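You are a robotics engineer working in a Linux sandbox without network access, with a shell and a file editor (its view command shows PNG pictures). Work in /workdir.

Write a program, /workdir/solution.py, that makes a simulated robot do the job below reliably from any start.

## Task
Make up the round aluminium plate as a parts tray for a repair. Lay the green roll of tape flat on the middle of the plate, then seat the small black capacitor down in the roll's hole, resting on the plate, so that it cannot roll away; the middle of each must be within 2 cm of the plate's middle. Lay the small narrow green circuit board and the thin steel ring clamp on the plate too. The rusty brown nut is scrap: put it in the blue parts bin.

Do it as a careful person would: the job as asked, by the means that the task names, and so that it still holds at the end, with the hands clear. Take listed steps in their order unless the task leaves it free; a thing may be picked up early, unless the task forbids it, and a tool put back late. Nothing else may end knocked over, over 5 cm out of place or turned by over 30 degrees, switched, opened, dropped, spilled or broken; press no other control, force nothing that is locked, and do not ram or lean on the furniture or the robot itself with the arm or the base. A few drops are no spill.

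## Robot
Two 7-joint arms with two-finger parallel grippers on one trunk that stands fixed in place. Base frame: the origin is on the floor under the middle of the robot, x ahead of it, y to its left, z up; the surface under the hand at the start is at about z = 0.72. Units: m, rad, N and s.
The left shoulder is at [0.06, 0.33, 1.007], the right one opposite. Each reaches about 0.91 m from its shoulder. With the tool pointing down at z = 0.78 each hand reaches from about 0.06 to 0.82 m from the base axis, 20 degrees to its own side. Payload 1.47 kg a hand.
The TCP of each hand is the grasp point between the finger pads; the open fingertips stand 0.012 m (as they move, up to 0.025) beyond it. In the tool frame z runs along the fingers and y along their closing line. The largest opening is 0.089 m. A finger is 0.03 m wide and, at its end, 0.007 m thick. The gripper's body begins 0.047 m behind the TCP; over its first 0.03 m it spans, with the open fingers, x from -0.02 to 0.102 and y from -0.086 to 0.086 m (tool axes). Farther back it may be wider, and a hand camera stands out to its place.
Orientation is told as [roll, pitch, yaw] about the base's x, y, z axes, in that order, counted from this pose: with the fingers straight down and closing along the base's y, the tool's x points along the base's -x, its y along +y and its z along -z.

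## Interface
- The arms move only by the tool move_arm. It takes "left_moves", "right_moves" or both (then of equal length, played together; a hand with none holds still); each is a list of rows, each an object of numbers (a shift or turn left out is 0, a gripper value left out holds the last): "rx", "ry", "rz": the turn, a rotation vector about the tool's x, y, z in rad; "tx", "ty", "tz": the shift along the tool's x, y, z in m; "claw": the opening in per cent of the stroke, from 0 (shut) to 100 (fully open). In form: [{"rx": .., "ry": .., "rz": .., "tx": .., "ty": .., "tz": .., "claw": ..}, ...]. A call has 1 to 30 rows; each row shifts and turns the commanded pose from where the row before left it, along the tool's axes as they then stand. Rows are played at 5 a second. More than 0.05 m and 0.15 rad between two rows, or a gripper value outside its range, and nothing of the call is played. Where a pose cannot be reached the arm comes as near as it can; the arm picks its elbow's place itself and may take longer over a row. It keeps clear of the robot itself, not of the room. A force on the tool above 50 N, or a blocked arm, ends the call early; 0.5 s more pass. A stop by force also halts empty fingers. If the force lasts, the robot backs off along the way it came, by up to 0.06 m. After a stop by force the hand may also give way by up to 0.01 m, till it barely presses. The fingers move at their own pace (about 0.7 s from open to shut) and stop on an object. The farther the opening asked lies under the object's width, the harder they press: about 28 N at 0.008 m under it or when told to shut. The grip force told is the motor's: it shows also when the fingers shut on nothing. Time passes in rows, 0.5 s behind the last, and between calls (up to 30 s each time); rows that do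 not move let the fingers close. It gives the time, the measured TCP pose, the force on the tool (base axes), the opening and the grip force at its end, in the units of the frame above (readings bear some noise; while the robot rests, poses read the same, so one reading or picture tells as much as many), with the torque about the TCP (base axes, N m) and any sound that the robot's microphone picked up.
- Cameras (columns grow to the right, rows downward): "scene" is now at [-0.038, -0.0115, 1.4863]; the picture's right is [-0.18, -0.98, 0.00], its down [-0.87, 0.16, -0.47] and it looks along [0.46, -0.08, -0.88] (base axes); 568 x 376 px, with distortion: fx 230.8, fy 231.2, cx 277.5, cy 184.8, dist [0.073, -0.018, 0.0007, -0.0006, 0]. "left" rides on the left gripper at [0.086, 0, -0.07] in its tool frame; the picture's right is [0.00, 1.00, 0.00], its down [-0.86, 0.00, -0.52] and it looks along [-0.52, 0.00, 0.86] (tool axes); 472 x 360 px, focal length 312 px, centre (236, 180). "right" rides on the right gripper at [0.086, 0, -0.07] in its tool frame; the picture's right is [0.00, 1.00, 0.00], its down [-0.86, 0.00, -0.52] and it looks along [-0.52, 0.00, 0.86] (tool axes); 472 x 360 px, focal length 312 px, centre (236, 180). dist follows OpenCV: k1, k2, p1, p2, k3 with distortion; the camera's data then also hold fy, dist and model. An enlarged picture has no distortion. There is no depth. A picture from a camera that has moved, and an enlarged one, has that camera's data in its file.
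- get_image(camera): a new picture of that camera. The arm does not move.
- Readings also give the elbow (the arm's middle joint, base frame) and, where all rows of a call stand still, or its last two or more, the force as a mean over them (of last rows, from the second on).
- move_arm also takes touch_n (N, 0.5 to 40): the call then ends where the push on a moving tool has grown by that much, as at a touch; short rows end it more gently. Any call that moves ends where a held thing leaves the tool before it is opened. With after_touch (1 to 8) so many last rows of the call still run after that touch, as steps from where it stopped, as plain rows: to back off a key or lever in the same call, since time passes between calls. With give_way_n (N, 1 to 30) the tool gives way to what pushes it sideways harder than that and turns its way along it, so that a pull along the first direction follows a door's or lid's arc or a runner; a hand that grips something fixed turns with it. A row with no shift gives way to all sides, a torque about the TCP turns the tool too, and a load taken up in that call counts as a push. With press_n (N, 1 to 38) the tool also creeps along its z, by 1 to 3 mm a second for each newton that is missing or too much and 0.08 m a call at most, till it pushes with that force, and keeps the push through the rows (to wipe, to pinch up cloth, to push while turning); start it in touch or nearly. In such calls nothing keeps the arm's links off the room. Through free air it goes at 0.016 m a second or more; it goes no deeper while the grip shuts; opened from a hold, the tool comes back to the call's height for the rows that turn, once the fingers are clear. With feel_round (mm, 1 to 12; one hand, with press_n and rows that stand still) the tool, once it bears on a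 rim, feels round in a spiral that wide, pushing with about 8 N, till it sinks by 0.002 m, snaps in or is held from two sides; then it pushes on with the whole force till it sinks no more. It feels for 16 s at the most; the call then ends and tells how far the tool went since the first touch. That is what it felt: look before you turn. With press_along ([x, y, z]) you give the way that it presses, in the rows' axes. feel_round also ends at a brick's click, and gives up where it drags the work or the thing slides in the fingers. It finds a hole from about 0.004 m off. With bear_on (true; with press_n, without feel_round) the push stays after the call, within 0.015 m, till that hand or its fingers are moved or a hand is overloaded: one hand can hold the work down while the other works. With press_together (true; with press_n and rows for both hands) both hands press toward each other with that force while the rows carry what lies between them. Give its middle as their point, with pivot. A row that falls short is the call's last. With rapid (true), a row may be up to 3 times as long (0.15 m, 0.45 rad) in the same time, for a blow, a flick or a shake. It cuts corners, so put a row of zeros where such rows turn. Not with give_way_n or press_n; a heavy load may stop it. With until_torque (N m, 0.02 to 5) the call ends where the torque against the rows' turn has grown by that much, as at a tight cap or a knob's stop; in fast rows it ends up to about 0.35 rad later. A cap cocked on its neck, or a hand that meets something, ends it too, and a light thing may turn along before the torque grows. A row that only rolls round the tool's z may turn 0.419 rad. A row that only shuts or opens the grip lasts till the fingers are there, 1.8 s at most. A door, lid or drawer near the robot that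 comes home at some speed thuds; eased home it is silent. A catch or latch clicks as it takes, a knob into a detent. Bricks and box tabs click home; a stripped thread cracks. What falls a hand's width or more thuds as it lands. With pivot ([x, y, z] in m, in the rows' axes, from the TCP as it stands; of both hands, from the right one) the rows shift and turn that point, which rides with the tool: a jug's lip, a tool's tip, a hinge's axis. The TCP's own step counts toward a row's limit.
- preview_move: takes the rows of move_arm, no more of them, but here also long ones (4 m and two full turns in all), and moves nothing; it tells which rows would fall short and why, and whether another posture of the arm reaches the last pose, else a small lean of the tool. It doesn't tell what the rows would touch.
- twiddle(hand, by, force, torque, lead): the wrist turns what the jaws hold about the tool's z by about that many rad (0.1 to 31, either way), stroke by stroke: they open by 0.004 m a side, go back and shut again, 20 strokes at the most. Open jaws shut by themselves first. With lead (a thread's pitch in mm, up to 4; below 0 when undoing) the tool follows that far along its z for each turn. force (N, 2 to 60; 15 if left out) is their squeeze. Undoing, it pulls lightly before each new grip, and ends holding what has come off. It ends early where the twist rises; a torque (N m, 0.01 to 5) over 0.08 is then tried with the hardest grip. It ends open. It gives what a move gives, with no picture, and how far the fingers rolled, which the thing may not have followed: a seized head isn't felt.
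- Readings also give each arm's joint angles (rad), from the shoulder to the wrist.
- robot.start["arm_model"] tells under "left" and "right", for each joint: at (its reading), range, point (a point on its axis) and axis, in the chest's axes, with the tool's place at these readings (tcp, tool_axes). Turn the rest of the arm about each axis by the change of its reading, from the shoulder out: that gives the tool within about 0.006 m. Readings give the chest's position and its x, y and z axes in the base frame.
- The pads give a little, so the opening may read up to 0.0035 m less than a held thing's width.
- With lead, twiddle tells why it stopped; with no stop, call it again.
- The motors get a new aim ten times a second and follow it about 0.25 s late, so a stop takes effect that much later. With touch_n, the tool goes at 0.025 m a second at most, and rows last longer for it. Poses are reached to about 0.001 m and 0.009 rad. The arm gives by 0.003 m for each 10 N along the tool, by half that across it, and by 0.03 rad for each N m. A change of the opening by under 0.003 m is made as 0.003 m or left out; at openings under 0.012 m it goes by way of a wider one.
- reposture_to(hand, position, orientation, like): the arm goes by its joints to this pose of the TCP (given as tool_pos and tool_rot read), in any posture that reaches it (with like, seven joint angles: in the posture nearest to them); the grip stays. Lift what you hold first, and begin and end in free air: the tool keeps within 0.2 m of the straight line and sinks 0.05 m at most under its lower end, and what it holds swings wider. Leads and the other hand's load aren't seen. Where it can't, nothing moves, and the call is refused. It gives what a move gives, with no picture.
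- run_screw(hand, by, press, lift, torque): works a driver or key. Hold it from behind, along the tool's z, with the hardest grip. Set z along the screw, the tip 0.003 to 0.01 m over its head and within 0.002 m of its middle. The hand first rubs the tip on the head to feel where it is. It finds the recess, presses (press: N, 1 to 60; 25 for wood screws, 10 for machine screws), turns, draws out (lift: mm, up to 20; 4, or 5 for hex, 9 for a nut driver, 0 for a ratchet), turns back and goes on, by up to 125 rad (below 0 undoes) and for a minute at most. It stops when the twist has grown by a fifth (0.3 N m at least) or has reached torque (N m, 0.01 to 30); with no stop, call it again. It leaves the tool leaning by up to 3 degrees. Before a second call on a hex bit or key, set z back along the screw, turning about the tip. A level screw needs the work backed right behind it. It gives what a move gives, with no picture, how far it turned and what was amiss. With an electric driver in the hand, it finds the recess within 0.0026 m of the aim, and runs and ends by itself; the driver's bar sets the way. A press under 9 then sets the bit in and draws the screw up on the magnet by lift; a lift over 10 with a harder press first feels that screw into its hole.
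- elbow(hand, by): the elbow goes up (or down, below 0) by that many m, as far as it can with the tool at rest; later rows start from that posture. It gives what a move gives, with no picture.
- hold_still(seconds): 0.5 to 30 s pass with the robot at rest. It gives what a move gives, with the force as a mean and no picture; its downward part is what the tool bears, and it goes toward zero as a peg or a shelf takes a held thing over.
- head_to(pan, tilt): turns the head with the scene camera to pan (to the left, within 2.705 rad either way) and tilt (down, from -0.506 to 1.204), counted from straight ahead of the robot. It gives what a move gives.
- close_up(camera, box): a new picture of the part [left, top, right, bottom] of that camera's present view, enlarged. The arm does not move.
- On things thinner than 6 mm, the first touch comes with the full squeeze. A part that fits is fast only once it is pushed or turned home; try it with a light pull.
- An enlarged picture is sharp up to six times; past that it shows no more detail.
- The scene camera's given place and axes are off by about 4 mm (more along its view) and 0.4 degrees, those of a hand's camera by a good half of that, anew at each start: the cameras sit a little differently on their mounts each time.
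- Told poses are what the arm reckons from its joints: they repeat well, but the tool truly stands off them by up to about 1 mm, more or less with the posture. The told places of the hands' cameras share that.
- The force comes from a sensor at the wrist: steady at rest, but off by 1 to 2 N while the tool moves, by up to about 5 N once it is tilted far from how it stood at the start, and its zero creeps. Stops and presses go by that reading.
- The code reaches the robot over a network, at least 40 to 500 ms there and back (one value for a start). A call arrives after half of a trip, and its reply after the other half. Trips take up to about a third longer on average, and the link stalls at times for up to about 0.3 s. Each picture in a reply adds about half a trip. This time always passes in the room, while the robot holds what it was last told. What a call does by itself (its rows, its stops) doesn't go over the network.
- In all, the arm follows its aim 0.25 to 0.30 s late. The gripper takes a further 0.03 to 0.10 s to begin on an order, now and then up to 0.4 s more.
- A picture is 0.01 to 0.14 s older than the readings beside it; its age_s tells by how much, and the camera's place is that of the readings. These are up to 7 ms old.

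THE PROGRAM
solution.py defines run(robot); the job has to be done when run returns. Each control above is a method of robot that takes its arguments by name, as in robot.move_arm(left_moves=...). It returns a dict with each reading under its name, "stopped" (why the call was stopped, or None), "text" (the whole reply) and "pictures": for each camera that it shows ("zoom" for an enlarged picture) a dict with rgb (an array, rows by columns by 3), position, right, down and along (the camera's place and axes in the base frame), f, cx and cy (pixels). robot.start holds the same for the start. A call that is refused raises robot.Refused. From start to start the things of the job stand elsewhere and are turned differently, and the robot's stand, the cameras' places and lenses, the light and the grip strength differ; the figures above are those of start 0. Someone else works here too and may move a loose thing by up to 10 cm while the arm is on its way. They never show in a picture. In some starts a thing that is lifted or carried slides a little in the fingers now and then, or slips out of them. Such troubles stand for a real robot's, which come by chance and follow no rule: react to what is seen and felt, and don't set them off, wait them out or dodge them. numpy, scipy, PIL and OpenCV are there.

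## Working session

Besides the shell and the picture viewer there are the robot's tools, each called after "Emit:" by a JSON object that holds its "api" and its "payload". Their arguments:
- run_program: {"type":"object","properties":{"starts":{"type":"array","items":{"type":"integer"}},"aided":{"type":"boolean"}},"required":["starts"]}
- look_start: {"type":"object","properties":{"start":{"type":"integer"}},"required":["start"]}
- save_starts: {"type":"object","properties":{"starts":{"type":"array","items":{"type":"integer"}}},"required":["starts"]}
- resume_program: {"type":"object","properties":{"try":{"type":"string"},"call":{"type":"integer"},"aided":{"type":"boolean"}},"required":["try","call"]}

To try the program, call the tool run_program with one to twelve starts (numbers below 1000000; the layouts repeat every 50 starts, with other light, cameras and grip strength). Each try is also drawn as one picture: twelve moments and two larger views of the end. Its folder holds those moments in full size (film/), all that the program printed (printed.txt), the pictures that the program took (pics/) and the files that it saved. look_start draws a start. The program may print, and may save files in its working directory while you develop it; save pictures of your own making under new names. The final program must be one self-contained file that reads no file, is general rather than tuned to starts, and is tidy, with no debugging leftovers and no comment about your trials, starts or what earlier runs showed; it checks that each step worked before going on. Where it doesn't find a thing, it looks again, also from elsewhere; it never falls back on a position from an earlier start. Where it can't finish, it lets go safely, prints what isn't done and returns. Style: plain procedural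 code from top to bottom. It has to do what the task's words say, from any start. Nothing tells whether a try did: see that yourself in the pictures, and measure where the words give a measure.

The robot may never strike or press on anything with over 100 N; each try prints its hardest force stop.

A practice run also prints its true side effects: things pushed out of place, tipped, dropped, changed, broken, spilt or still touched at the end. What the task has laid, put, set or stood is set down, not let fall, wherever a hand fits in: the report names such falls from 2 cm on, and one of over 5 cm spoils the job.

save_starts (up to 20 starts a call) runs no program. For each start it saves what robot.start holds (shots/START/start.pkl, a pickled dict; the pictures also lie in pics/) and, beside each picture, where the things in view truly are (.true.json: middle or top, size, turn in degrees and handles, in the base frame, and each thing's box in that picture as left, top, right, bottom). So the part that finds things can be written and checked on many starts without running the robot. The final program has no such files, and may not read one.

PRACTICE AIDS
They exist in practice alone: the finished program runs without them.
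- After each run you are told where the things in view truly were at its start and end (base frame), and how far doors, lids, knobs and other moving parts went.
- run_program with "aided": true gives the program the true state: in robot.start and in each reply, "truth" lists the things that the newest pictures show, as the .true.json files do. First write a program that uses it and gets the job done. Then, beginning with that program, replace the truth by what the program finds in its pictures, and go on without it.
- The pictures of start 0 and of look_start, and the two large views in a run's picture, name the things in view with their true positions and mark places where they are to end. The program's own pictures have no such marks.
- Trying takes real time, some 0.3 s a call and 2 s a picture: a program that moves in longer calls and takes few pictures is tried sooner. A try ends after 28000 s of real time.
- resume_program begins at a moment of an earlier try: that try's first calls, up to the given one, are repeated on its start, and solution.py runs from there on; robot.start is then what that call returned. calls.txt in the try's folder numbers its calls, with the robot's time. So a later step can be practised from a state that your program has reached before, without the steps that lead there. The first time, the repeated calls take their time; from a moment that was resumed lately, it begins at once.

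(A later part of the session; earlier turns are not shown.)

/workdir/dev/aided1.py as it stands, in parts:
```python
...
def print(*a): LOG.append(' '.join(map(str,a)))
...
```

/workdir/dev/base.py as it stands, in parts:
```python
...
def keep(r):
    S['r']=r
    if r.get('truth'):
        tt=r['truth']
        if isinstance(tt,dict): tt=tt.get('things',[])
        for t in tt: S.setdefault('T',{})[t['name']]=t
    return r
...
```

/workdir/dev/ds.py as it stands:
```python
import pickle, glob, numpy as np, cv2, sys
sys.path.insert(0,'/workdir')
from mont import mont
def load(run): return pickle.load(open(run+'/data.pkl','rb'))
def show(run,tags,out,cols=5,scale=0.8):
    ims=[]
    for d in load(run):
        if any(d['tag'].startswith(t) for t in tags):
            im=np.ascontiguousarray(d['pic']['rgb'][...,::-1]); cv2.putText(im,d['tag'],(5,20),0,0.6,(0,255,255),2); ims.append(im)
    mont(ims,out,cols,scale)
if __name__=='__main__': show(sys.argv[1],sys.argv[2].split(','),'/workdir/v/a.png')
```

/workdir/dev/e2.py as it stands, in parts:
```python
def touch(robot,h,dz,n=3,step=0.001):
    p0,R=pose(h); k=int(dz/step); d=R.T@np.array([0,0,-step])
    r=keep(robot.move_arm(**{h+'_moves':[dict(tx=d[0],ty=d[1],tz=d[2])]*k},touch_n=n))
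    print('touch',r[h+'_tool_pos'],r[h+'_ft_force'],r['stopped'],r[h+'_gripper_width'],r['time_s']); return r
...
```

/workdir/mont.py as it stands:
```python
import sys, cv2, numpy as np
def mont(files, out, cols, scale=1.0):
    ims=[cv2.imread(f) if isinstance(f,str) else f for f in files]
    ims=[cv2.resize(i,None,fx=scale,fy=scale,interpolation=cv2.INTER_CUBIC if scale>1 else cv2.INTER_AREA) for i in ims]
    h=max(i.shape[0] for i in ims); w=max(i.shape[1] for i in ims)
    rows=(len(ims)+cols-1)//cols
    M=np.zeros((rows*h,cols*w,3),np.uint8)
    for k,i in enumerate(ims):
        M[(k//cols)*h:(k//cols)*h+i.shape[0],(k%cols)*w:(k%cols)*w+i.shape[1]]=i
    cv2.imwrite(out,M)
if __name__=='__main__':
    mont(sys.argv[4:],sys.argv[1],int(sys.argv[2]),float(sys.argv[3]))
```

View /workdir/v/a.png

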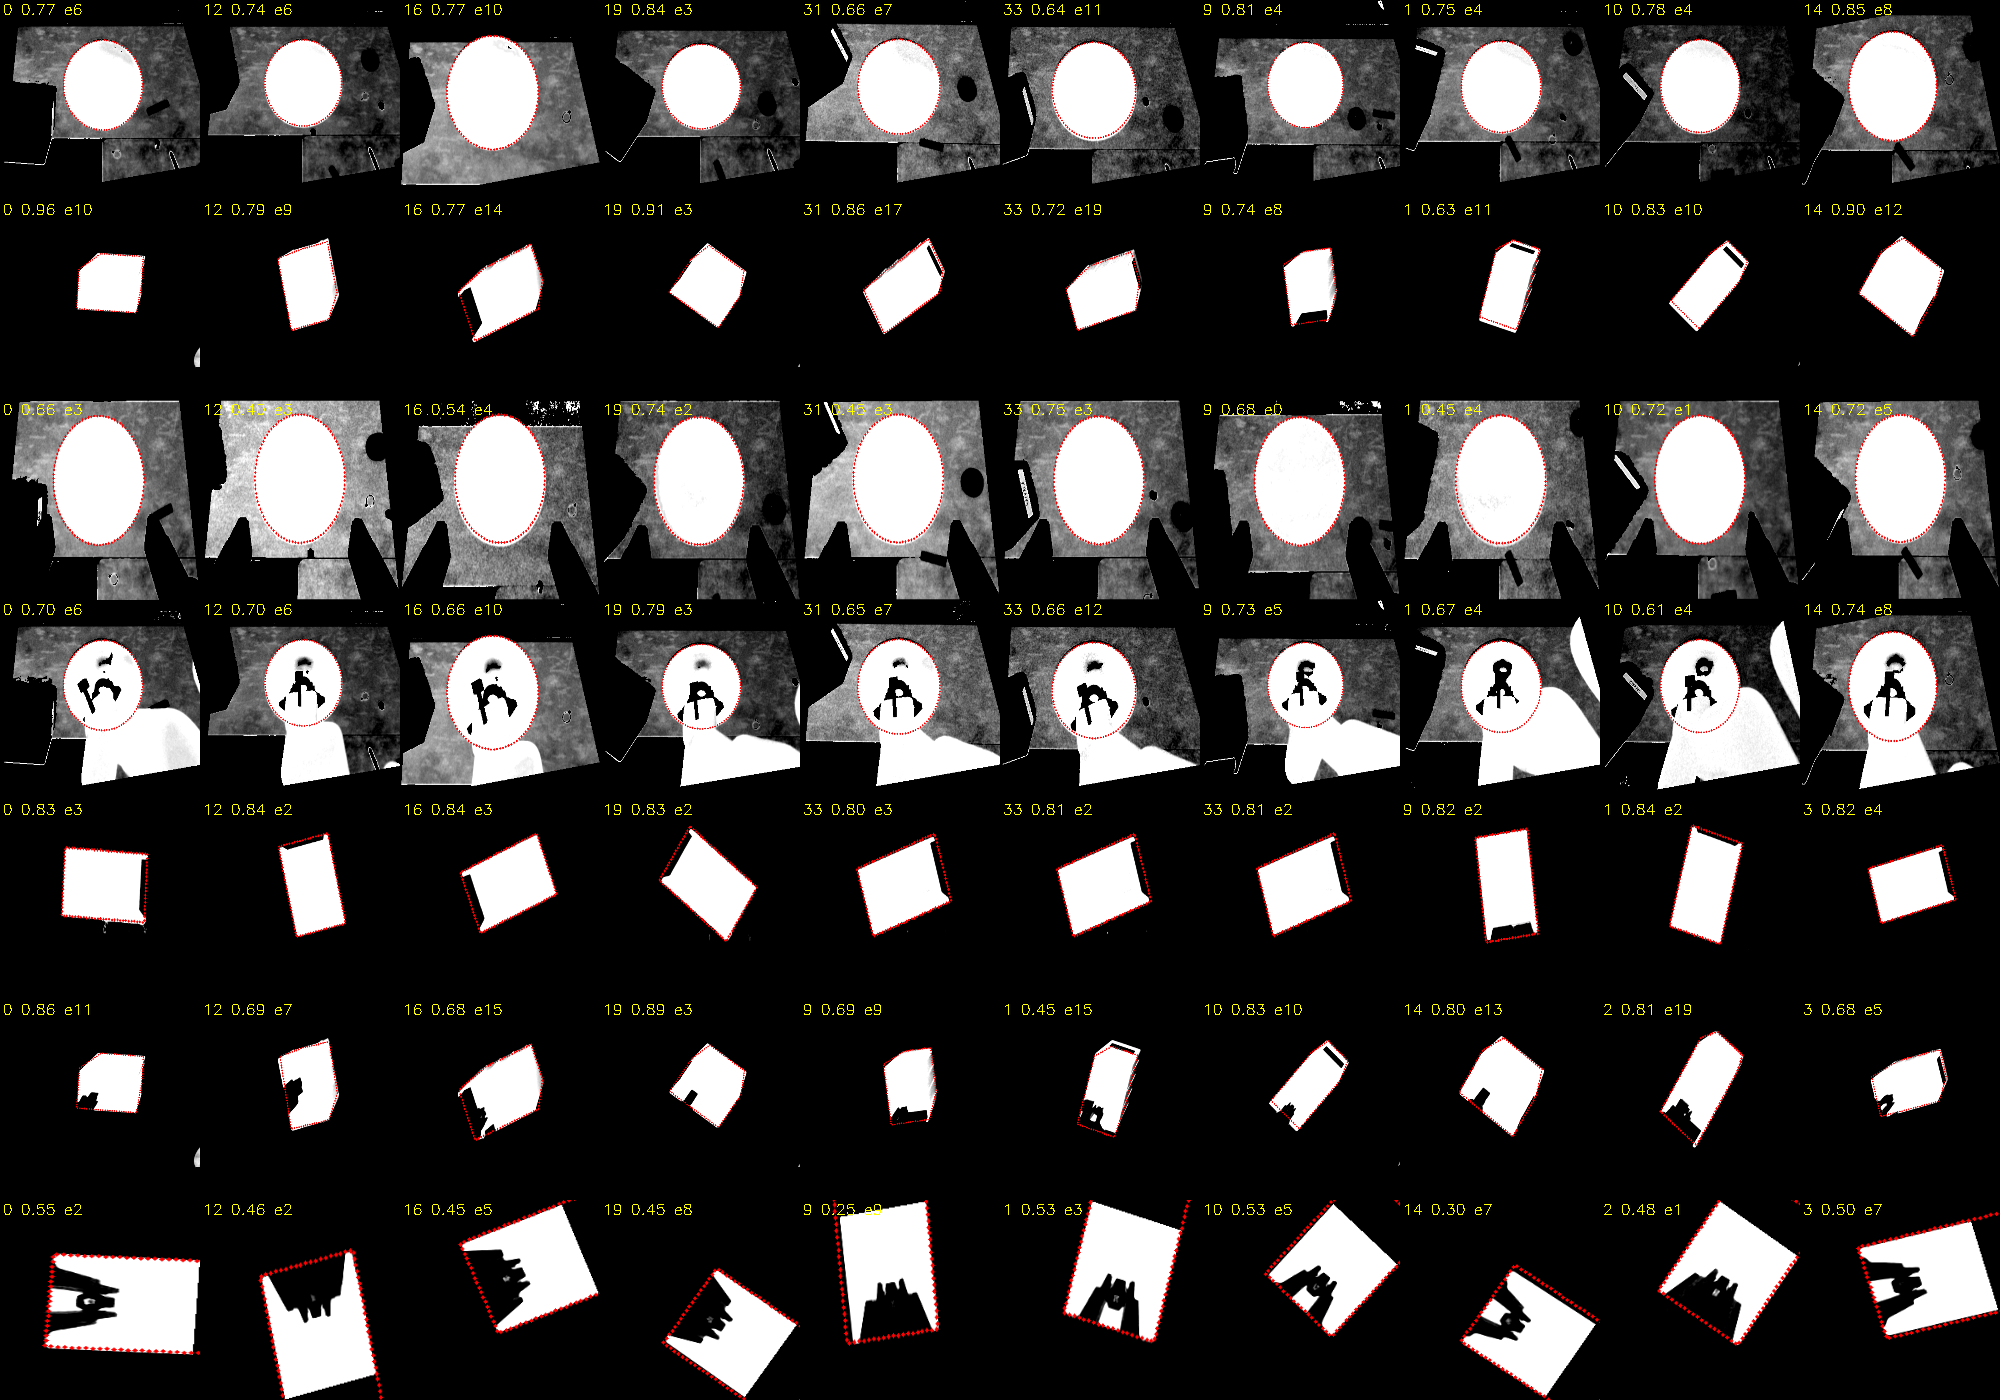

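```bash
cd /workdir && mkdir -p old && cp dev/motion.py dev/vision.py old/ && cat > dev/motion.py <<'E'
"""Make up the aluminium plate as a parts tray and put the scrap nut in the bin.

The head camera finds things roughly, and a hand camera finds each again just before it is
picked. Heights are found by touch. After every step the plate or the bin is inspected from
above, and whatever is not as it should be is done again.
"""
import cv2
import numpy as np
from scipy.spatial.transform import Rotation

state = {}

# ---------------------------------------------------------------- moving the arms
TABLE = 0.72
TOOL_DOWN = np.diag([-1.0, 1.0, -1.0])
SIDE = {"left": 1.0, "right": -1.0}
SHOULDER = {"left": np.array([0.06, 0.33, 1.007]), "right": np.array([0.06, -0.33, 1.007])}
STROKE = 0.089
FINGER_HALF = 0.015


def unit(angle):
    return np.array([np.cos(angle), np.sin(angle)])


def wrap(angle, period=2 * np.pi):
    return (angle + period / 2) % period - period / 2


def at(xy, z):
    return np.array([xy[0], xy[1], z])


def apart(a, b):
    return float(np.hypot(a[0] - b[0], a[1] - b[1]))


def axes(yaw, lean=0.0, roll=0.0):
    """Tool axes. The hand camera trails the yaw; a positive lean swings the fingers to its side."""
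    return Rotation.from_euler("xyz", [roll, lean, yaw]).as_matrix() @ TOOL_DOWN


def tip_length(opening):
    """How far the fingertips stand beyond the TCP at this opening."""
    return float(np.interp(opening, [0.0, 0.013, 0.022, 0.04, 0.053, 0.071, 0.089],
                           [0.0246, 0.0254, 0.0254, 0.0242, 0.0225, 0.0184, 0.0124]))


def tip_depth(opening, lean):
    """How far the lowest corner of the fingertips hangs under the TCP."""
    return tip_length(opening) * np.cos(lean) + FINGER_HALF * abs(np.sin(lean))


def bearing(hand, xy):
    return np.arctan2(xy[1] - SHOULDER[hand][1], xy[0] - SHOULDER[hand][0])


def twist(hand, xy, yaw):
    """How far the hand is turned outward from the line between its shoulder and xy."""
    return SIDE[hand] * (yaw - bearing(hand, xy))


def yaws_for(hand, xy, first, step):
    """The yaws first + n * step that keep the last joint off its ends."""
    yaws = first + step * np.arange(-round(13 / step), round(13 / step))
    return [yaw for yaw in yaws if 0.25 < twist(hand, xy, yaw) < 4.3]


def in_reach(hand, position, yaw, lean):
    """Whether the wrist lies well inside the arm's range."""
    z = axes(yaw, lean)[:, 2]
    to_shoulder = SHOULDER[hand] - (position - 0.247 * z)
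    along = to_shoulder @ z
    across = np.linalg.norm(to_shoulder - along * z)
    return np.hypot(along, across - 0.076) < 0.632 and across > 0.188


def tool_pose(hand):
    roll, lean, yaw = state["reading"][hand + "_tool_rot"]
    position = np.array(state["reading"][hand + "_tool_pos"])
    middle = bearing(hand, position) + SIDE[hand] * 2.1
    return position, middle + wrap(yaw - middle), lean, roll


def opening_of(hand):
    return state["reading"][hand + "_gripper_width"]


def claw(opening):
    return float(np.clip(100 * opening / STROKE, 0, 100))


def play(robot, hand, rows, **options):
    """Play rows, in as many calls as it takes; returns why the arm stopped early, or None."""
    for first in range(0, len(rows), 30):
        state["reading"] = robot.move_arm(**{hand + "_moves": rows[first:first + 30]}, **options)
        if state["reading"]["stopped"]:
            return state["reading"]["stopped"]
    return None


def rows_through(hand, poses):
    position, yaw, lean, roll = tool_pose(hand)
    frame = axes(yaw, lean, roll)
    rows = []
    for goal, yaw, lean in poses:
        goal_frame = axes(yaw, lean)
        turn = Rotation.from_matrix(frame.T @ goal_frame).as_rotvec()
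        values = [*turn, *(frame.T @ (goal - position))]
        rows.append({key: float(value) for key, value in zip(("rx", "ry", "rz", "tx", "ty", "tz"), values)})
        position, frame = goal, goal_frame
    return rows


def move(robot, hand, goal, yaw=None, lean=None, opening=None, step=0.04):
    """Go along a line that bends round the shoulder, easing in and out; True if the hand got there."""
    start, yaw0, lean0, roll0 = tool_pose(hand)
    yaw = yaw0 if yaw is None else yaw
    lean = lean0 if lean is None else lean
    turn = np.linalg.norm([yaw - yaw0, lean - lean0, roll0])
    count = int(np.ceil(max(np.linalg.norm(goal - start) / step, turn / 0.13, 1)))
    paces = np.ones(count) if count < 3 else np.r_[0.5, np.ones(count - 1), 0.5]
    shoulder = SHOULDER[hand][:2]
    nearest = min(0.22, apart(start, shoulder), apart(goal, shoulder))
    poses = []
    for share in np.cumsum(paces) / paces.sum():
        point = start + share * (goal - start)
        point[:2] = shoulder + (point[:2] - shoulder) * max(1.0, nearest / apart(point, shoulder))
        poses.append((point, yaw0 + share * (yaw - yaw0), lean0 + share * (lean - lean0)))
    rows = rows_through(hand, poses)
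    if opening is not None:
        rows[0]["claw"] = claw(opening)
    stopped = play(robot, hand, rows)
    position, yaw1, lean1, _ = tool_pose(hand)
    if stopped or np.linalg.norm(position - goal) >= 0.005 or np.hypot(yaw1 - yaw, lean1 - lean) >= 0.04: log('   MOVE', hand, goal.round(3), round(yaw,2), round(lean,2), 'got', position, round(yaw1,2), lean1, stopped, state['reading'][hand+'_joint angles'])  #DBG
    return not stopped and np.linalg.norm(position - goal) < 0.005 and np.hypot(yaw1 - yaw, lean1 - lean) < 0.04


def rise(robot, hand, z, **options):
    position = tool_pose(hand)[0]
    return position[2] > z - 0.002 or move(robot, hand, at(position, z), **options)


def set_fingers(robot, hand, opening):
    play(robot, hand, [{"claw": claw(opening)}])


def feel_down(robot, hand, xy, z):
    """Sink onto xy, slowly from just over the height z; returns the TCP's height at the touch, or None."""
    position, yaw, lean, _ = tool_pose(hand)
    heights = np.r_[np.arange(position[2] - 0.001, z + 0.0035, -0.004), np.arange(z + 0.003, z - 0.007, -0.001)]
    poses = [(at(xy, height), yaw, lean) for height in heights if height < position[2]]
    stopped = play(robot, hand, rows_through(hand, poses), touch_n=3.0)
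    if stopped and 'changed by as much' not in stopped: log('   FEEL', stopped)  #DBG
    return tool_pose(hand)[0][2] if stopped else None


def park(robot, hand):
    """Lift the hand to its own side, out of the head's view of the bench, with the elbow up."""
    position = np.array([0.42, 0.48 * SIDE[hand], TABLE + 0.42])
    yaw = bearing(hand, position) + SIDE[hand] * 0.6
    posture = [-0.4, -0.2, 0.0, 1.8, 0.0, 1.5, -2.55]
    rise(robot, hand, TABLE + 0.2)
    arrived = move(robot, hand, position, yaw, 0.0, STROKE)
    if not arrived or np.abs(np.subtract(state["reading"][hand + "_joint angles"], posture)).max() > 1.2:
        log('   reposture', hand, state["reading"][hand + "_joint angles"])  #DBG
        try:
            state["reading"] = robot.reposture_to(hand=hand, position=position.tolist(),
                                                  orientation=[0.0, 0.0, float(yaw)], like=posture)
            log('     ->', state["reading"][hand + "_joint angles"], state['reading']['stopped'])  #DBG
        except robot.Refused:
            log('   refused')  #DBG
            pass
    state["out"].discard(hand)


def travel(robot, hand, goal, yaw, lean):
    """Bring an empty hand to a pose over the bench, with the other hand out of its way."""
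    for other in state["out"] - {hand}:
        park(robot, other)
    for fresh in (False, True):
        if fresh or abs(state["reading"][hand + "_joint angles"][0]) > 2.2:
            park(robot, hand)
        state["out"].add(hand)
        position = tool_pose(hand)[0]
        clear = TABLE + (0.2 if passes_bin(position, goal) else 0.1)
        rise(robot, hand, clear)
        if goal[2] < clear and passes_bin(position, goal):
            move(robot, hand, at(goal, clear), yaw, lean, STROKE)
        if move(robot, hand, goal, yaw, lean, STROKE):
            return True
    return False


def passes_bin(start, goal):
    """Whether a hand on the way from start to goal comes near the bin."""
    the_bin = state["things"].get("bin")
    return the_bin is not None and min(apart(point, the_bin["xy"]) for point in np.linspace(start, goal, 12)) < 0.26
E
cat > dev/vision.py <<'E'


# ---------------------------------------------------------------- taking pictures
CAMERA_PLACE = np.array([0.086, 0.0, -0.07])
CAMERA_VIEW = np.array([-0.517, 0.0, 0.856])
# Edges of an open fingertip that its camera sees against the ground, in tool axes.
FINGER_EDGES = [((0.0142, 0.0531, -0.006), (0.0142, 0.0531, 0.010)), ((0.0142, 0.0521, 0.0119), (0.0142, 0.0481, 0.0119)),
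                ((0.0102, 0.0455, 0.0119), (-0.0127, 0.0455, 0.0119)), ((-0.0157, 0.0455, 0.009), (-0.0157, 0.0455, -0.010))]


def project(picture, points):
    rays = np.asarray(points) - picture["position"]
    depth = np.maximum(rays @ picture["along"], 1e-3)
    return np.stack([picture["cx"] + picture["f"] * (rays @ picture["right"]) / depth,
                     picture["cy"] + picture["f"] * (rays @ picture["down"]) / depth], -1)


def pixels(image, uv):
    return cv2.remap(image, (uv - 0.5).astype(np.float32), None, cv2.INTER_LINEAR, borderMode=cv2.BORDER_REPLICATE)


def align_camera(hand, picture):
    """Find from the outline of the open fingers how far a hand camera sits off its told place."""
    position, yaw, lean, roll = tool_pose(hand)
    frame = axes(yaw, lean, roll)
    light = np.log(cv2.GaussianBlur(picture["rgb"].mean(2).astype(np.float32), (0, 0), 0.8) + 40)
    points, normals = [], []
    for side in (1, -1):
        for ends in FINGER_EDGES:
            edge = position + (np.linspace(*ends, 10) * [1, side, 1]) @ frame.T
            du, dv = project(picture, edge[-1]) - project(picture, edge[0])
            points += list(edge)
            normals += [side * np.array([-dv, du]) / np.hypot(du, dv)] * len(edge)
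    cube = np.stack(np.meshgrid(*[np.arange(-9, 10)] * 3), -1).reshape(-1, 3)
    shift = np.zeros(3)
    for step, gap in ((0.001, 2.5), (0.0002, 1.0)):
        shifts = shift + step * cube
        uv = project(picture, np.array(points) - (shifts @ frame.T)[:, None])
        scores = (pixels(light, uv + gap * np.array(normals)) - pixels(light, uv - gap * np.array(normals))).mean(1)
        shift = shifts[scores.argmax()]
    if scores.max() > state["mounts"][hand][0]:
        state["mounts"][hand] = (scores.max(), shift)


def prepare(camera, picture):
    """Add to a picture where it shows the room; a hand camera's place is corrected and its fingers left out."""
    picture = dict(picture, clear=np.ones(picture["rgb"].shape[:2], np.float32))
    if camera in SIDE:
        position, yaw, lean, roll = tool_pose(camera)
        frame = axes(yaw, lean, roll)
        picture["position"] = picture["position"] + frame @ state["mounts"][camera][1]
        half, tip = opening_of(camera) / 2, tip_length(opening_of(camera))
        section = [(half, tip), (half + 0.01, tip), (half - 0.002, tip - 0.07), (half + 0.04, tip - 0.07)]
        for side in (1, -1):
            finger = np.array([(x, side * y, z) for x in (-0.0165, 0.0155) for y, z in section])
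            corners = project(picture, position + finger @ frame.T)
            cv2.fillConvexPoly(picture["clear"], cv2.convexHull(corners.round().astype(np.int32)), 0)
    keep(camera, picture)  #DBG
    return picture


def photo(robot, camera):
    picture = spy(robot.get_image(camera=camera))["pictures"][camera]
    if camera in SIDE and opening_of(camera) > STROKE - 0.0005:
        align_camera(camera, picture)
    state["frames"][camera] = prepare(camera, picture)
    return state["frames"][camera]


def zoom(robot, camera, point, span):
    """An enlarged picture, about span metres wide, of a point in the camera's last whole view."""
    frame = state["frames"][camera]
    size = np.array(frame["rgb"].shape[1::-1], float)
    half = size / 2 * min(1.0, frame["f"] * span / np.linalg.norm(point - frame["position"]) / size[0])
    middle = np.clip(project(frame, point), half, size - half)
    reply = spy(robot.close_up(camera=camera, box=[int(v) for v in (*(middle - half), *(middle + half))]))
    return prepare(camera, reply["pictures"]["zoom"])


# ---------------------------------------------------------------- finding things in pictures
PLATE_RADIUS, PLATE_RIM = 0.148, 0.017
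BIN_SIZE = np.array([0.235, 0.15, 0.125])
TAPE_RADIUS, TAPE_HEIGHT = 0.031, 0.019
TURNS = np.linspace(0, 2 * np.pi, 48, endpoint=False)


def circle(radius, z, turns=TURNS):
    return np.c_[radius * np.cos(turns), radius * np.sin(turns), np.full(len(turns), z)]


def box(length, width, z):
    return np.array([[x * length / 2, y * width / 2, z] for x in (-1, 1) for y in (-1, 1)])


def barrel(x):
    return np.c_[np.full(len(TURNS), x), 0.008 * np.cos(TURNS), 0.008 + 0.008 * np.sin(TURNS)]


# Each shape: its colour cue, its turn of symmetry (0 if round), and its outlines as
# (corner points, +1 if the cue lies inside the outline and -1 if outside).
SHAPES = {
    "tape": ("green", 0, [(np.r_[circle(0.0305, 0), circle(0.0305, TAPE_HEIGHT)], 1), (circle(0.0197, TAPE_HEIGHT), -1)]),
    "board": ("greenish", np.pi, [(box(0.085, 0.02, 0.0066), 1)]),
    "capacitor": ("dark", np.pi, [(np.r_[barrel(-0.0107), barrel(0.0107)], 1)]),
    "upright capacitor": ("dark", 0, [(np.r_[circle(0.008, 0), circle(0.008, 0.0215)], 1)]),
    "nut": ("dark", np.pi / 3, [(np.r_[circle(0.012, 0, TURNS[::8]), circle(0.012, 0.012, TURNS[::8])], 1)]),
    "clamp": ("steel", 0, [(circle(0.0155, 0.002), 1), (circle(0.012, 0.002), -1)]),
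    "plate": ("metal", 0, [(circle(PLATE_RADIUS, PLATE_RIM), 1)]),
    "bin": ("blue", np.pi, [(np.r_[box(*BIN_SIZE), box(0.2, 0.125, 0)], 1)]),
}
# Each thing: the height at which it shows best, the least score of its outline,
# the least share of bare ground round it, and the range of its warmth of colour.
LOOKS = {
    "tape": (0.017, 0.33, 0.25, (-9, 9)),
    "capacitor": (0.007, 0.42, 0.55, (-0.18, 0.085)),
    "board": (0.007, 0.5, 0.3, (-9, 0.03)),
    "clamp": (0.002, 0.28, 0.45, (-9, 9)),
    "nut": (0.007, 0.45, 0.55, (0.085, 0.5)),
    "plate": (PLATE_RIM, 0.33, 0.0, (-9, 9)),
    "bin": (0.11, 0.4, 0.0, (-9, 9)),
}


def plan_view(picture, z, centre=None, half=0.55, pitch=None):
    """The picture laid out on the level z as a map (rows along x), with the colour cues of the things."""
    eye, (height, width) = picture["position"], picture["rgb"].shape[:2]
    corners = np.array([[0, 0], [width, 0], [0, height], [width, height], [width / 2, height / 2]])
    rays = (picture["along"] + np.outer(corners[:, 0] - picture["cx"], picture["right"]) / picture["f"]
            + np.outer(corners[:, 1] - picture["cy"], picture["down"]) / picture["f"])
    ground = eye[:2] + rays[:, :2] * ((z - eye[2]) / np.minimum(rays[:, 2], -0.2))[:, None]
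    centre = ground[4] if centre is None else centre
    low = np.clip(ground.min(0), centre - half, centre - 0.03)
    high = np.clip(ground.max(0), centre + 0.03, centre + half)
    pixel = np.linalg.norm(at(centre, z) - eye) / picture["f"]
    pitch = pitch or float(np.clip(pixel, 0.0004, 0.001))
    xs, ys = np.meshgrid(np.arange(low[0], high[0], pitch), np.arange(low[1], high[1], pitch), indexing="ij")
    uv = project(picture, np.stack([xs, ys, np.full_like(xs, z)], -1))
    seen = (uv > 1).all(-1) & (uv < [width - 1, height - 1]).all(-1) & (pixels(picture["clear"], uv) > 0.5)
    smooth = cv2.GaussianBlur(picture["rgb"].astype(np.float32), (0, 0), max(0.7, 0.5 * pitch / pixel))
    red, green, blue = cv2.split(np.log(pixels(smooth, uv) + 6))
    light, warm, pink = (red + green + blue) / 3, red - blue, (red + blue) / 2 - green
    pale = seen & (np.abs(warm + 0.08) < 0.2) & (np.abs(pink + 0.02) < 0.11)
    pale = pale if pale.sum() > 100 else np.ones_like(seen)
    bright = np.percentile(light[pale], 80)
    pale = pale & (light >= bright - 0.45)
    warm = warm - np.median(warm[pale & (light >= bright - 0.25)])
    bare = seen & (light > bright - 0.65) & (np.abs(warm - 0.01) < 0.11) & (np.abs(pink + 0.02) < 0.11)
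    tint = pink - np.percentile(pink[pale], 20)
    cues = {"seen": seen, "bare": bare, "warm": warm,
            "dark": np.clip(bright - light - 0.25, 0, 0.7) / 0.7,
            "green": np.clip(-pink - 0.07, 0, 0.3) / 0.3,
            "greenish": np.clip(-tint - 0.015, 0, 0.12) / 0.12,
            "steel": np.clip(warm, -0.05, 0.2) / 0.2,
            "blue": np.clip(blue - green - 0.2, 0, 0.2) / 0.2,
            "metal": np.clip(tint - 0.01, 0, 0.05) / 0.05 * bare}
    return {"eye": eye, "z": z, "origin": low, "pitch": pitch, **{k: v.astype(np.float32) for k, v in cues.items()}}


def sample(view, cue, points):
    """A cue at points of the map, given as an array of shape (..., n, 2)."""
    cells = ((points - view["origin"]) / view["pitch"]).astype(np.float32).reshape(-1, points.shape[-2], 2)
    border = cv2.BORDER_CONSTANT if cue in ("seen", "bare") else cv2.BORDER_REPLICATE
    values = cv2.remap(view[cue], np.ascontiguousarray(cells[..., ::-1]), None, cv2.INTER_LINEAR, borderMode=border)
    return values.reshape(points.shape[:-1])


def on_map(view, points):
    """Where points in space appear on the map."""
    eye = view["eye"]
    return eye[:2] + (points[:, :2] - eye[:2]) * ((eye[2] - view["z"]) / (eye[2] - points[:, 2:]))


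def outline(view, shape, xy, floor, yaw):
    """Evenly spaced points of a shape's outlines on the map, and their normals away from the cue."""
    turn = np.array([[np.cos(yaw), np.sin(yaw), 0], [-np.sin(yaw), np.cos(yaw), 0], [0, 0, 1]])
    points, normals = [], []
    for corners, sense in SHAPES[shape][2]:
        flat = on_map(view, corners @ turn + at(xy, floor))
        hull = flat[cv2.convexHull((1000 * (flat - xy)).astype(np.float32), returnPoints=False)[:, 0]]
        sides = np.roll(hull, -1, 0) - hull
        lengths = np.linalg.norm(sides, axis=1)
        ends = np.cumsum(lengths)
        along = (np.arange(96) + 0.5) / 96 * ends[-1]
        side = np.searchsorted(ends, along)
        heading = sides[side] / lengths[side, None]
        points.append(hull[side] + heading * (along - ends[side] + lengths[side])[:, None])
        normals.append(sense * np.c_[heading[:, 1], -heading[:, 0]])
    return np.concatenate(points), np.concatenate(normals)


def grid(half, step):
    line = np.arange(-half, half + step / 2, step)
    return np.stack(np.meshgrid(line, line), -1).reshape(-1, 2)


def best_pose(view, shape, xy, floor, yaws, shifts, gaps):
    """The score, place and yaw at which the cue steps most sharply across the shape's outlines."""
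    cue, best = SHAPES[shape][0], (-np.inf, xy, 0.0)
    for yaw in yaws:
        points, normals = outline(view, shape, xy, floor, yaw)
        points = points + shifts[:, None]
        steps = sum(sample(view, cue, points - gap * normals) - sample(view, cue, points + gap * normals) for gap in gaps)
        seen = sample(view, "seen", points - gaps[-1] * normals) * sample(view, "seen", points + gaps[-1] * normals)
        scores = (steps * seen).mean(1) / len(gaps)
        if scores.max() > best[0]:
            best = (float(scores.max()), xy + shifts[scores.argmax()], yaw)
    return best


def floor_at(xy):
    """The height of what a thing at xy rests on: the bench, or the shallow dish of the plate."""
    plate = state["things"].get("plate")
    if plate is None or apart(xy, plate["xy"]) > PLATE_RADIUS:
        return TABLE
    return TABLE + float(np.interp(apart(xy, plate["xy"]), [0.09, 0.107, 0.132, PLATE_RADIUS], [0.002, 0.005, 0.012, PLATE_RIM]))


def fit(view, shape, xy):
    """Fit a shape near xy, from coarse to fine."""
    period = SHAPES[shape][1]
    gap, span = {"clamp": (0.0017, 0.009), "plate": (0.007, 0.035), "bin": (0.008, 0.05)}.get(shape, (0.0025, 0.009))
    floor = TABLE if shape in ("plate", "bin") else floor_at(xy)
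    yaws = np.arange(0, period, 0.12) if period else [0.0]
    _, xy, yaw = best_pose(view, shape, xy, floor, yaws, grid(span, 0.6 * gap), (gap,))
    for step, turn in ((0.25 * gap, 0.04), (0.07 * gap, 0.012)):
        yaws = yaw + turn * np.arange(-2, 3) if period else [0.0]
        _, xy, yaw = best_pose(view, shape, xy, floor, yaws, grid(4 * step, step), (0.3 * gap, 0.7 * gap))
    score = best_pose(view, shape, xy, floor, [yaw], np.zeros((1, 2)), (0.8 * gap,))[0]
    return {"shape": shape, "xy": xy, "floor": floor, "yaw": yaw, "score": score, "view": view}


def peaks(view, name, count):
    """The places where the cue of a thing stands out most from its surroundings."""
    pitch = {"plate": 0.006, "bin": 0.006, "clamp": 0.001}.get(name, 0.002)
    size = {"plate": 0.18, "bin": 0.18, "board": 0.056, "tape": 0.046}.get(name, 0.024)
    scale = view["pitch"] / pitch
    small = cv2.resize(view[SHAPES[name][0]] * view["seen"], None, fx=scale, fy=scale, interpolation=cv2.INTER_AREA)
    x, y = np.meshgrid(*[np.arange(-round(size / pitch), round(size / pitch) + 1) * pitch] * 2, indexing="ij")
    if name == "board":
        bars = [(np.abs(x * np.cos(a) + y * np.sin(a)), np.abs(y * np.cos(a) - x * np.sin(a))) for a in TURNS[:24:2]]
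        kernels = [((u < 0.042) & (v < 0.009), (u < 0.052) & (v < 0.02) & ((u > 0.045) | (v > 0.012))) for u, v in bars]
    else:
        r = np.hypot(x, y)
        inner, outer = {"tape": (0.02, 0.031), "clamp": (0.012, 0.0155), "plate": (0.09, 0.145), "bin": (0, 0.11)}.get(name, (0, 0.009))
        hole = r < (0.85 * inner if name in ("tape", "clamp") else 0)
        kernels = [((r >= inner) & (r < outer), hole | ((r > 1.15 * outer) & (r < size)))]
    response = np.max([cv2.filter2D(small, -1, (a / a.sum() - b / b.sum()).astype(np.float32), borderType=cv2.BORDER_REPLICATE)
                       for a, b in kernels], 0)
    found = []
    while len(found) < count and response.max() > 0.15:
        row, column = np.unravel_index(response.argmax(), response.shape)
        found.append(view["origin"] + (np.array([row, column]) + 0.5) * pitch - view["pitch"] / 2)
        cv2.circle(response, (int(column), int(row)), int(size / pitch * 0.8), 0, -1)
    return found


def recognise(view, name, xy):
    """Fit a thing at xy, and measure its colour and how much bare ground lies round it."""
    shapes = (name, "upright capacitor") if name == "capacitor" else (name,)
    thing = max((fit(view, shape, xy) for shape in shapes), key=lambda f: f["score"] - 0.06 * (f["shape"] != name))
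    rim, outward = (a[:96] for a in outline(view, thing["shape"], thing["xy"], thing["floor"], thing["yaw"]))
    around = rim + 0.008 * outward
    thing["bare"] = float(sample(view, "bare", around).sum() / max(sample(view, "seen", around).sum(), 48))
    thing["warm"] = float(np.median(sample(view, "warm", rim - 0.0018 * outward)))
    if name == "clamp":
        lug = sum(sample(view, "steel", on_map(view, circle(r, 0.004) + at(thing["xy"], thing["floor"]))) for r in (0.0175, 0.02))
        thing["yaw"] = TURNS[np.argmax(lug + np.roll(lug, 1) + np.roll(lug, -1))]
    return thing


def find_in(picture, name, centre=None, half=0.55):
    """All places in a picture that look like the thing."""
    level, least_score, least_bare, (coolest, warmest) = LOOKS[name]
    large = name in ("plate", "bin")
    view = plan_view(picture, TABLE + level, centre, half, 0.0015 if large else None)
    found = [recognise(view, name, xy) for xy in peaks(view, name, 2 if large else 8)]
    note(name, picture, found)  #DBG
    return [f for f in found if f["score"] > least_score and f["bare"] >= least_bare and coolest < f["warm"] < warmest]
E
cat > dev/ev.py <<'E'
import sys,time; sys.path.insert(0,'/workdir/dev')
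from ds import *
import multiprocessing as mp
cv2.setNumThreads(1)
log=print; keep=lambda *a:None; spy=lambda r:r
LAST=[]
def note(n,p,f): LAST[:]=f
exec(open('/workdir/dev/motion.py').read()); exec(open('/workdir/dev/vision.py').read())
N={'tape':'insulating tape','capacitor':'small black capacitor','board':'green circuit board','clamp':'steel neck clamp','nut':'rusty nut','plate':'aluminium plate','bin':'salvage bin'}
def one(run):
    rows=[]; D=load(run); T={}
    state.update(things={},mounts={h:(0.15,np.zeros(3)) for h in SIDE})
    def cam(d): return 'scene' if d['pic']['position'][2]>1.4 and d['pic']['position'][0]<0.1 else min(SIDE,key=lambda h:np.linalg.norm(d['pic']['position']-d['reading'][h+'_tool_pos']))
    for d in D:
        state['reading']=d['reading']; c=cam(d)
        if c!='scene' and abs(d['pic']['f']-311.9)<1 and opening_of(c)>0.0885 and d['tag'] in('plate hand','bin hand','hover full nut'): align_camera(c,d['pic'])
    for idx,d in enumerate(D):
        T.update({k:t for t in d['truth'] for k in N if N[k]==t['name']})
        state['things']['plate']={'xy':np.array(T['plate']['centre'][:2])}; state['reading']=d['reading']
        tag=d['tag']; w=tag.split()
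        if tag in('start tile','end tile'): names=list(N)
        elif tag.startswith('hover full') or tag=='plate hand': names=['tape','capacitor','board','clamp','nut']+['plate']*(tag=='plate hand')
        elif w[0] in('hover','low','placed'): names=[w[-1]]
        elif w[0] in('plate','bin'): names=[w[0]]
        elif tag=='over capacitor': names=['tape']
        else: continue
        pic=prepare(cam(d),d['pic'])
        for name in names:
            kind=tag if 'tile' in tag or w[0] in('plate','bin') else ('full' if w[-1]==name else 'side') if 'full' in tag else w[0]
            c=np.array(T[name]['centre']); uv=project(pic,c); H,W=pic['rgb'].shape[:2]; m=40 if name not in('plate','bin') else 160
            vis=m<uv[0]<W-m and m<uv[1]<H-m and pic['clear'][int(uv[1])-15:int(uv[1])+15,int(uv[0])-15:int(uv[0])+15].min()>0 or w[0] in('low','over') or w[0]==name
            A=find_in(pic,name); hit=False
            for f in sorted(LAST,key=lambda f:-f['score']):
                e=f['xy']-c[:2]
                if name=='clamp': e=e+0.0033*unit(f['yaw'])
                ok=np.linalg.norm(e)<0.03
                if ok and hit: continue
                hit|=ok
                per={'nut':np.pi/3,'clamp':2*np.pi,'tape':1e-3,'plate':1e-3}.get(name,np.pi)
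                rows.append(dict(run=run,idx=idx,kind=kind,tag=tag,name=name,ok=ok,vis=vis,e=e,acc=any(f is a for a in A),ey=wrap(f['yaw']-np.radians(T[name]['yaw'])-{'nut':np.pi/6,'clamp':np.pi,'bin':np.pi/2}.get(name,0),per),**{k:v for k,v in f.items() if k!='view'}))
            if vis and not hit: rows.append(dict(run=run,idx=idx,kind=kind,tag=tag,name=name,ok=True,vis=True,score=-1,miss=1,acc=False,xy=c[:2]))
    return rows
if __name__=='__main__':
    t0=time.time()
    with mp.Pool() as p: rows=sum(p.map(one,sorted(glob.glob(sys.argv[1]))),[])
    print(time.time()-t0,'s')
    pickle.dump(rows,open('/tmp/rows.pkl','wb'))
E
cat > dev/rep.py <<'E'
import pickle,numpy as np
R=pickle.load(open('/tmp/rows.pkl','rb'))
q=lambda v:' '.join('%.2f'%x for x in np.percentile(v,[0,5,50])) if len(v) else '-'
for name in ['tape','capacitor','board','clamp','nut','plate','bin']:
    for kind in sorted({r['kind'] for r in R if r['name']==name}):
        A=[r for r in R if r['name']==name and r['kind']==kind]
        P=[r for r in A if r['ok'] and r['vis'] and 'miss' not in r]; M=[r for r in A if r['ok'] and r['vis'] and not r['acc']]; F=[r for r in A if not r['ok'] and r['acc']]
        if not P and not F: continue
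        print(name[:5],kind[:15].ljust(15),'n',len(P),'rej',len(M),*(('| score',q([r['score'] for r in P]),'| bare %.2f'%min(r['bare'] for r in P),'| warm %.2f %.2f'%(min(r['warm'] for r in P),max(r['warm'] for r in P)),'| err %.1f %.1f'%tuple(np.percentile([1000*np.linalg.norm(r['e']) for r in P],[50,100])),'| yaw %.2f'%max(abs(r['ey']) for r in P),'| up',sum(r['shape']!=name for r in P)) if P else ()),'| FP',len(F),[round(r['score'],2) for r in sorted(F,key=lambda r:-r['score'])][:3])
E
nproc; python3 dev/ev.py '/workdir/runs/00[678]*' && python3 dev/rep.py
```

```text
2
120.182363986969 s
tape end tile        n 14 rej 0 | score 0.81 0.83 0.89 | bare 0.86 | warm -0.05 -0.02 | err 5.4 15.2 | yaw 0.00 | up 0 | FP 0 []
tape full            n 17 rej 0 | score 0.91 0.92 0.96 | bare 0.97 | warm -0.05 -0.03 | err 0.8 2.7 | yaw 0.00 | up 0 | FP 0 []
tape hover           n 17 rej 0 | score 0.92 0.96 0.98 | bare 0.98 | warm -0.05 -0.02 | err 0.9 2.7 | yaw 0.00 | up 0 | FP 0 []
tape low             n 15 rej 1 | score 0.91 0.95 0.98 | bare 0.93 | warm -0.05 -0.02 | err 1.2 2.5 | yaw 0.00 | up 0 | FP 0 []
tape over            n 15 rej 0 | score 0.36 0.37 0.40 | bare 0.96 | warm -0.14 0.02 | err 1.4 3.2 | yaw 0.00 | up 0 | FP 0 []
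tape placed          n 15 rej 0 | score 0.92 0.92 0.93 | bare 0.98 | warm -0.12 -0.02 | err 0.9 2.3 | yaw 0.00 | up 0 | FP 0 []
tape plate hand      n 3 rej 0 | score 0.83 0.83 0.87 | bare 1.00 | warm -0.06 -0.04 | err 1.9 2.0 | yaw 0.00 | up 0 | FP 0 []
tape start tile      n 19 rej 0 | score 0.84 0.85 0.92 | bare 1.00 | warm -0.05 -0.03 | err 5.4 16.2 | yaw 0.00 | up 0 | FP 0 []
capac end tile        n 5 rej 14 | score 0.32 0.32 0.34 | bare 0.45 | warm -0.03 -0.00 | err 25.1 27.0 | yaw 1.40 | up 0 | FP 27 [0.59, 0.58, 0.58]
capac full            n 16 rej 1 | score 0.60 0.62 0.76 | bare 0.36 | warm -0.13 0.00 | err 1.2 3.5 | yaw 0.06 | up 0 | FP 2 [0.48, 0.46]
capac hover           n 16 rej 0 | score 0.63 0.68 0.81 | bare 0.89 | warm -0.02 0.01 | err 1.2 2.5 | yaw 0.02 | up 0 | FP 0 []
capac low             n 15 rej 1 | score 0.63 0.65 0.74 | bare 0.75 | warm -0.02 0.02 | err 0.9 2.4 | yaw 0.05 | up 0 | FP 0 []
capac placed          n 15 rej 15 | score 0.35 0.35 0.38 | bare 0.01 | warm -0.06 0.05 | err 26.0 28.4 | yaw 1.55 | up 0 | FP 0 []
capac plate hand      n 1 rej 0 | score 0.64 0.64 0.64 | bare 0.95 | warm 0.00 0.00 | err 3.2 3.2 | yaw 0.03 | up 0 | FP 1 [0.45]
capac side            n 6 rej 0 | score 0.46 0.48 0.56 | bare 1.00 | warm -0.03 -0.01 | err 3.0 6.4 | yaw 0.93 | up 0 | FP 4 [0.5, 0.42, 0.42]
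capac start tile      n 19 rej 0 | score 0.51 0.52 0.70 | bare 0.92 | warm -0.05 0.00 | err 5.5 15.1 | yaw 0.92 | up 0 | FP 22 [0.59, 0.58, 0.58]
board end tile        n 14 rej 0 | score 0.84 0.93 1.00 | bare 0.99 | warm -0.36 -0.20 | err 5.4 13.5 | yaw 0.02 | up 0 | FP 12 [0.53, 0.53, 0.52]
board full            n 18 rej 0 | score 0.97 0.97 0.99 | bare 0.77 | warm -0.35 -0.13 | err 1.2 3.2 | yaw 0.01 | up 0 | FP 17 [0.53, 0.53, 0.53]
board hover           n 18 rej 0 | score 0.98 0.98 1.00 | bare 0.78 | warm -0.40 -0.15 | err 0.9 2.2 | yaw 0.01 | up 0 | FP 14 [0.53, 0.52, 0.52]
board low             n 18 rej 0 | score 0.54 0.59 0.88 | bare 0.78 | warm -0.43 -0.10 | err 0.9 1.8 | yaw 0.01 | up 0 | FP 9 [0.54, 0.53, 0.52]
board placed          n 15 rej 0 | score 1.00 1.00 1.00 | bare 1.00 | warm -0.40 -0.15 | err 1.0 3.2 | yaw 0.01 | up 0 | FP 16 [0.54, 0.54, 0.53]
board plate hand      n 4 rej 0 | score 0.71 0.71 0.81 | bare 0.93 | warm -0.20 -0.10 | err 3.1 4.2 | yaw 0.01 | up 0 | FP 0 []
board side            n 3 rej 0 | score 1.00 1.00 1.00 | bare 1.00 | warm -0.29 -0.12 | err 0.8 1.6 | yaw 0.01 | up 0 | FP 1 [0.52]
board start tile      n 18 rej 0 | score 0.60 0.69 0.94 | bare 0.75 | warm -0.24 -0.08 | err 5.3 22.1 | yaw 0.03 | up 0 | FP 5 [0.53, 0.52, 0.52]
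clamp end tile        n 14 rej 0 | score 0.45 0.46 0.56 | bare 0.88 | warm 0.12 0.18 | err 5.2 12.8 | yaw 0.10 | up 0 | FP 0 []
clamp full            n 14 rej 0 | score 0.58 0.64 0.75 | bare 0.94 | warm 0.16 0.20 | err 1.2 2.8 | yaw 0.04 | up 0 | FP 0 []
clamp hover           n 14 rej 0 | score 0.84 0.86 0.90 | bare 0.94 | warm 0.19 0.23 | err 1.1 3.0 | yaw 0.04 | up 0 | FP 0 []
clamp low             n 14 rej 0 | score 0.77 0.81 0.87 | bare 0.93 | warm 0.19 0.23 | err 1.2 2.4 | yaw 0.04 | up 0 | FP 0 []
clamp placed          n 14 rej 0 | score 0.79 0.80 0.84 | bare 0.93 | warm 0.13 0.22 | err 1.1 2.8 | yaw 0.08 | up 0 | FP 0 []
clamp plate hand      n 4 rej 2 | score 0.23 0.24 0.32 | bare 0.97 | warm 0.09 0.15 | err 2.1 3.5 | yaw 0.10 | up 0 | FP 0 []
clamp side            n 9 rej 0 | score 0.45 0.48 0.62 | bare 0.93 | warm 0.16 0.20 | err 1.4 4.4 | yaw 0.10 | up 0 | FP 0 []
clamp start tile      n 23 rej 0 | score 0.41 0.42 0.50 | bare 0.92 | warm 0.13 0.18 | err 5.9 20.4 | yaw 0.10 | up 0 | FP 0 []
nut end tile        n 1 rej 0 | score 0.90 0.90 0.90 | bare 1.00 | warm 0.26 0.26 | err 13.9 13.9 | yaw 0.01 | up 0 | FP 0 []
nut full            n 28 rej 0 | score 0.75 0.83 0.88 | bare 0.97 | warm 0.19 0.27 | err 0.8 1.9 | yaw 0.15 | up 0 | FP 0 []
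nut hover           n 28 rej 0 | score 0.72 0.81 0.85 | bare 0.96 | warm 0.23 0.29 | err 0.8 2.0 | yaw 0.06 | up 0 | FP 0 []
nut low             n 25 rej 2 | score 0.77 0.82 0.88 | bare 0.92 | warm 0.21 0.30 | err 0.8 2.3 | yaw 0.13 | up 0 | FP 0 []
nut placed          n 12 rej 13 | score 0.80 0.81 0.86 | bare 1.00 | warm 0.23 0.28 | err 1.1 1.8 | yaw 0.15 | up 0 | FP 0 []
nut plate hand      n 3 rej 0 | score 0.75 0.75 0.76 | bare 0.93 | warm 0.15 0.19 | err 1.6 3.3 | yaw 0.01 | up 0 | FP 0 []
nut side            n 10 rej 0 | score 0.71 0.77 0.89 | bare 0.95 | warm 0.20 0.26 | err 1.2 2.8 | yaw 0.15 | up 0 | FP 0 []
nut start tile      n 17 rej 0 | score 0.64 0.75 0.91 | bare 0.95 | warm 0.16 0.27 | err 5.9 15.0 | yaw 0.17 | up 0 | FP 0 []
plate end tile        n 1 rej 0 | score 0.95 0.95 0.95 | bare 1.00 | warm 0.01 0.01 | err 5.1 5.1 | yaw 0.00 | up 0 | FP 0 []
plate plate hand      n 15 rej 0 | score 0.76 0.85 0.94 | bare 0.77 | warm 0.00 0.06 | err 1.8 3.9 | yaw 0.00 | up 0 | FP 0 []
plate plate head      n 15 rej 0 | score 0.67 0.75 0.90 | bare 0.79 | warm -0.00 0.03 | err 5.8 11.2 | yaw 0.00 | up 0 | FP 0 []
plate plate head held n 15 rej 0 | score 0.63 0.66 0.77 | bare 0.78 | warm -0.01 0.01 | err 5.7 11.9 | yaw 0.00 | up 0 | FP 0 []
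plate start tile      n 1 rej 0 | score 0.96 0.96 0.96 | bare 0.99 | warm 0.01 0.01 | err 5.2 5.2 | yaw 0.00 | up 0 | FP 0 []
bin bin hand        n 12 rej 0 | score 0.84 0.84 0.84 | bare 0.20 | warm -0.83 -0.59 | err 1.7 2.9 | yaw 0.01 | up 0 | FP 0 []
bin bin head        n 15 rej 0 | score 0.62 0.63 0.82 | bare 0.07 | warm -0.85 -0.48 | err 10.7 18.6 | yaw 0.06 | up 0 | FP 2 [0.55, 0.42]
bin bin head held   n 13 rej 0 | score 0.45 0.54 0.73 | bare 0.18 | warm -0.81 -0.38 | err 10.9 20.3 | yaw 0.05 | up 0 | FP 1 [0.63]
bin bin held        n 11 rej 12 | score 0.35 0.35 0.37 | bare 0.26 | warm -0.95 -0.61 | err 2.3 20.3 | yaw 0.02 | up 0 | FP 0 []
```

```bash
cd /workdir && cat > dev/vw.py <<'E'
import sys; sys.path.insert(0,'/workdir/dev')
from ev import *
R=pickle.load(open('/tmp/rows.pkl','rb'))
cache={}
def crop(r):
    if r['run'] not in cache: cache.clear(); cache[r['run']]=load(r['run'])
    pic=cache[r['run']][r['idx']]['pic']; z=0.727
    h=0.06 if r['name'] in('board','tape') else 0.2 if r['name'] in('plate','bin') else 0.04
    xs,ys=np.meshgrid(np.linspace(-h,h,150)+r['xy'][0],np.linspace(-h,h,150)+r['xy'][1],indexing='ij')
    uv=project(pic,np.stack([xs,ys,xs*0+z],-1)).astype(np.float32)-0.5
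    im=cv2.remap(np.ascontiguousarray(pic['rgb'][...,::-1]),uv,None,cv2.INTER_LINEAR)
    if 'shape' in r:
        p,_=outline({'eye':pic['position'],'z':z},r['shape'],r['xy'],r['floor'],r['yaw'])
        for a in ((p-r['xy']+h)/(2*h)*149)[::3]: cv2.circle(im,(int(round(a[1])),int(round(a[0]))),0,(0,0,255),-1)
    cv2.putText(im,'%s %s %.2f'%(r['run'].split('start')[1],r['kind'][:3],r['score']),(2,12),0,0.42,(0,255,255),1)
    if 'bare' in r: cv2.putText(im,'b%.2f w%.2f'%(r['bare'],r['warm']),(2,145),0,0.42,(0,255,255),1)
    return im
def pick(f,key,n=12):
    L=sorted([r for r in R if f(r)],key=key); out=[];seen={}
    for r in L:
        k=(r['run'],tuple((r['xy']*30).round()))
        if k in seen: continue
        seen[k]=1; out.append(r)
        if len(out)==n: break
    return [crop(r) for r in out]+[np.zeros((150,150,3),np.uint8)]*(n-len(out))
tp=lambda n:(lambda r:r['name']==n and r['ok'] and r['vis'] and not(n in('capacitor','nut') and r['kind'] in('end tile','placed')))
rj=lambda *n:(lambda r:r['name'] in n and tp(r['name'])(r) and not r['acc'])
fp=lambda n:(lambda r:r['name']==n and not r['ok'] and r['acc'])
lo=lambda r:r['score']; hi=lambda r:-r['score']
mont(eval(sys.argv[1]),'/workdir/v/a.png',12)
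E
python3 dev/vw.py "pick(fp('capacitor'),hi,24)+pick(tp('capacitor'),lo)+pick(rj('capacitor','tape','nut','clamp'),lo)+pick(fp('board'),hi,4)+pick(tp('board'),lo,8)"
```

```text
(no output)
```

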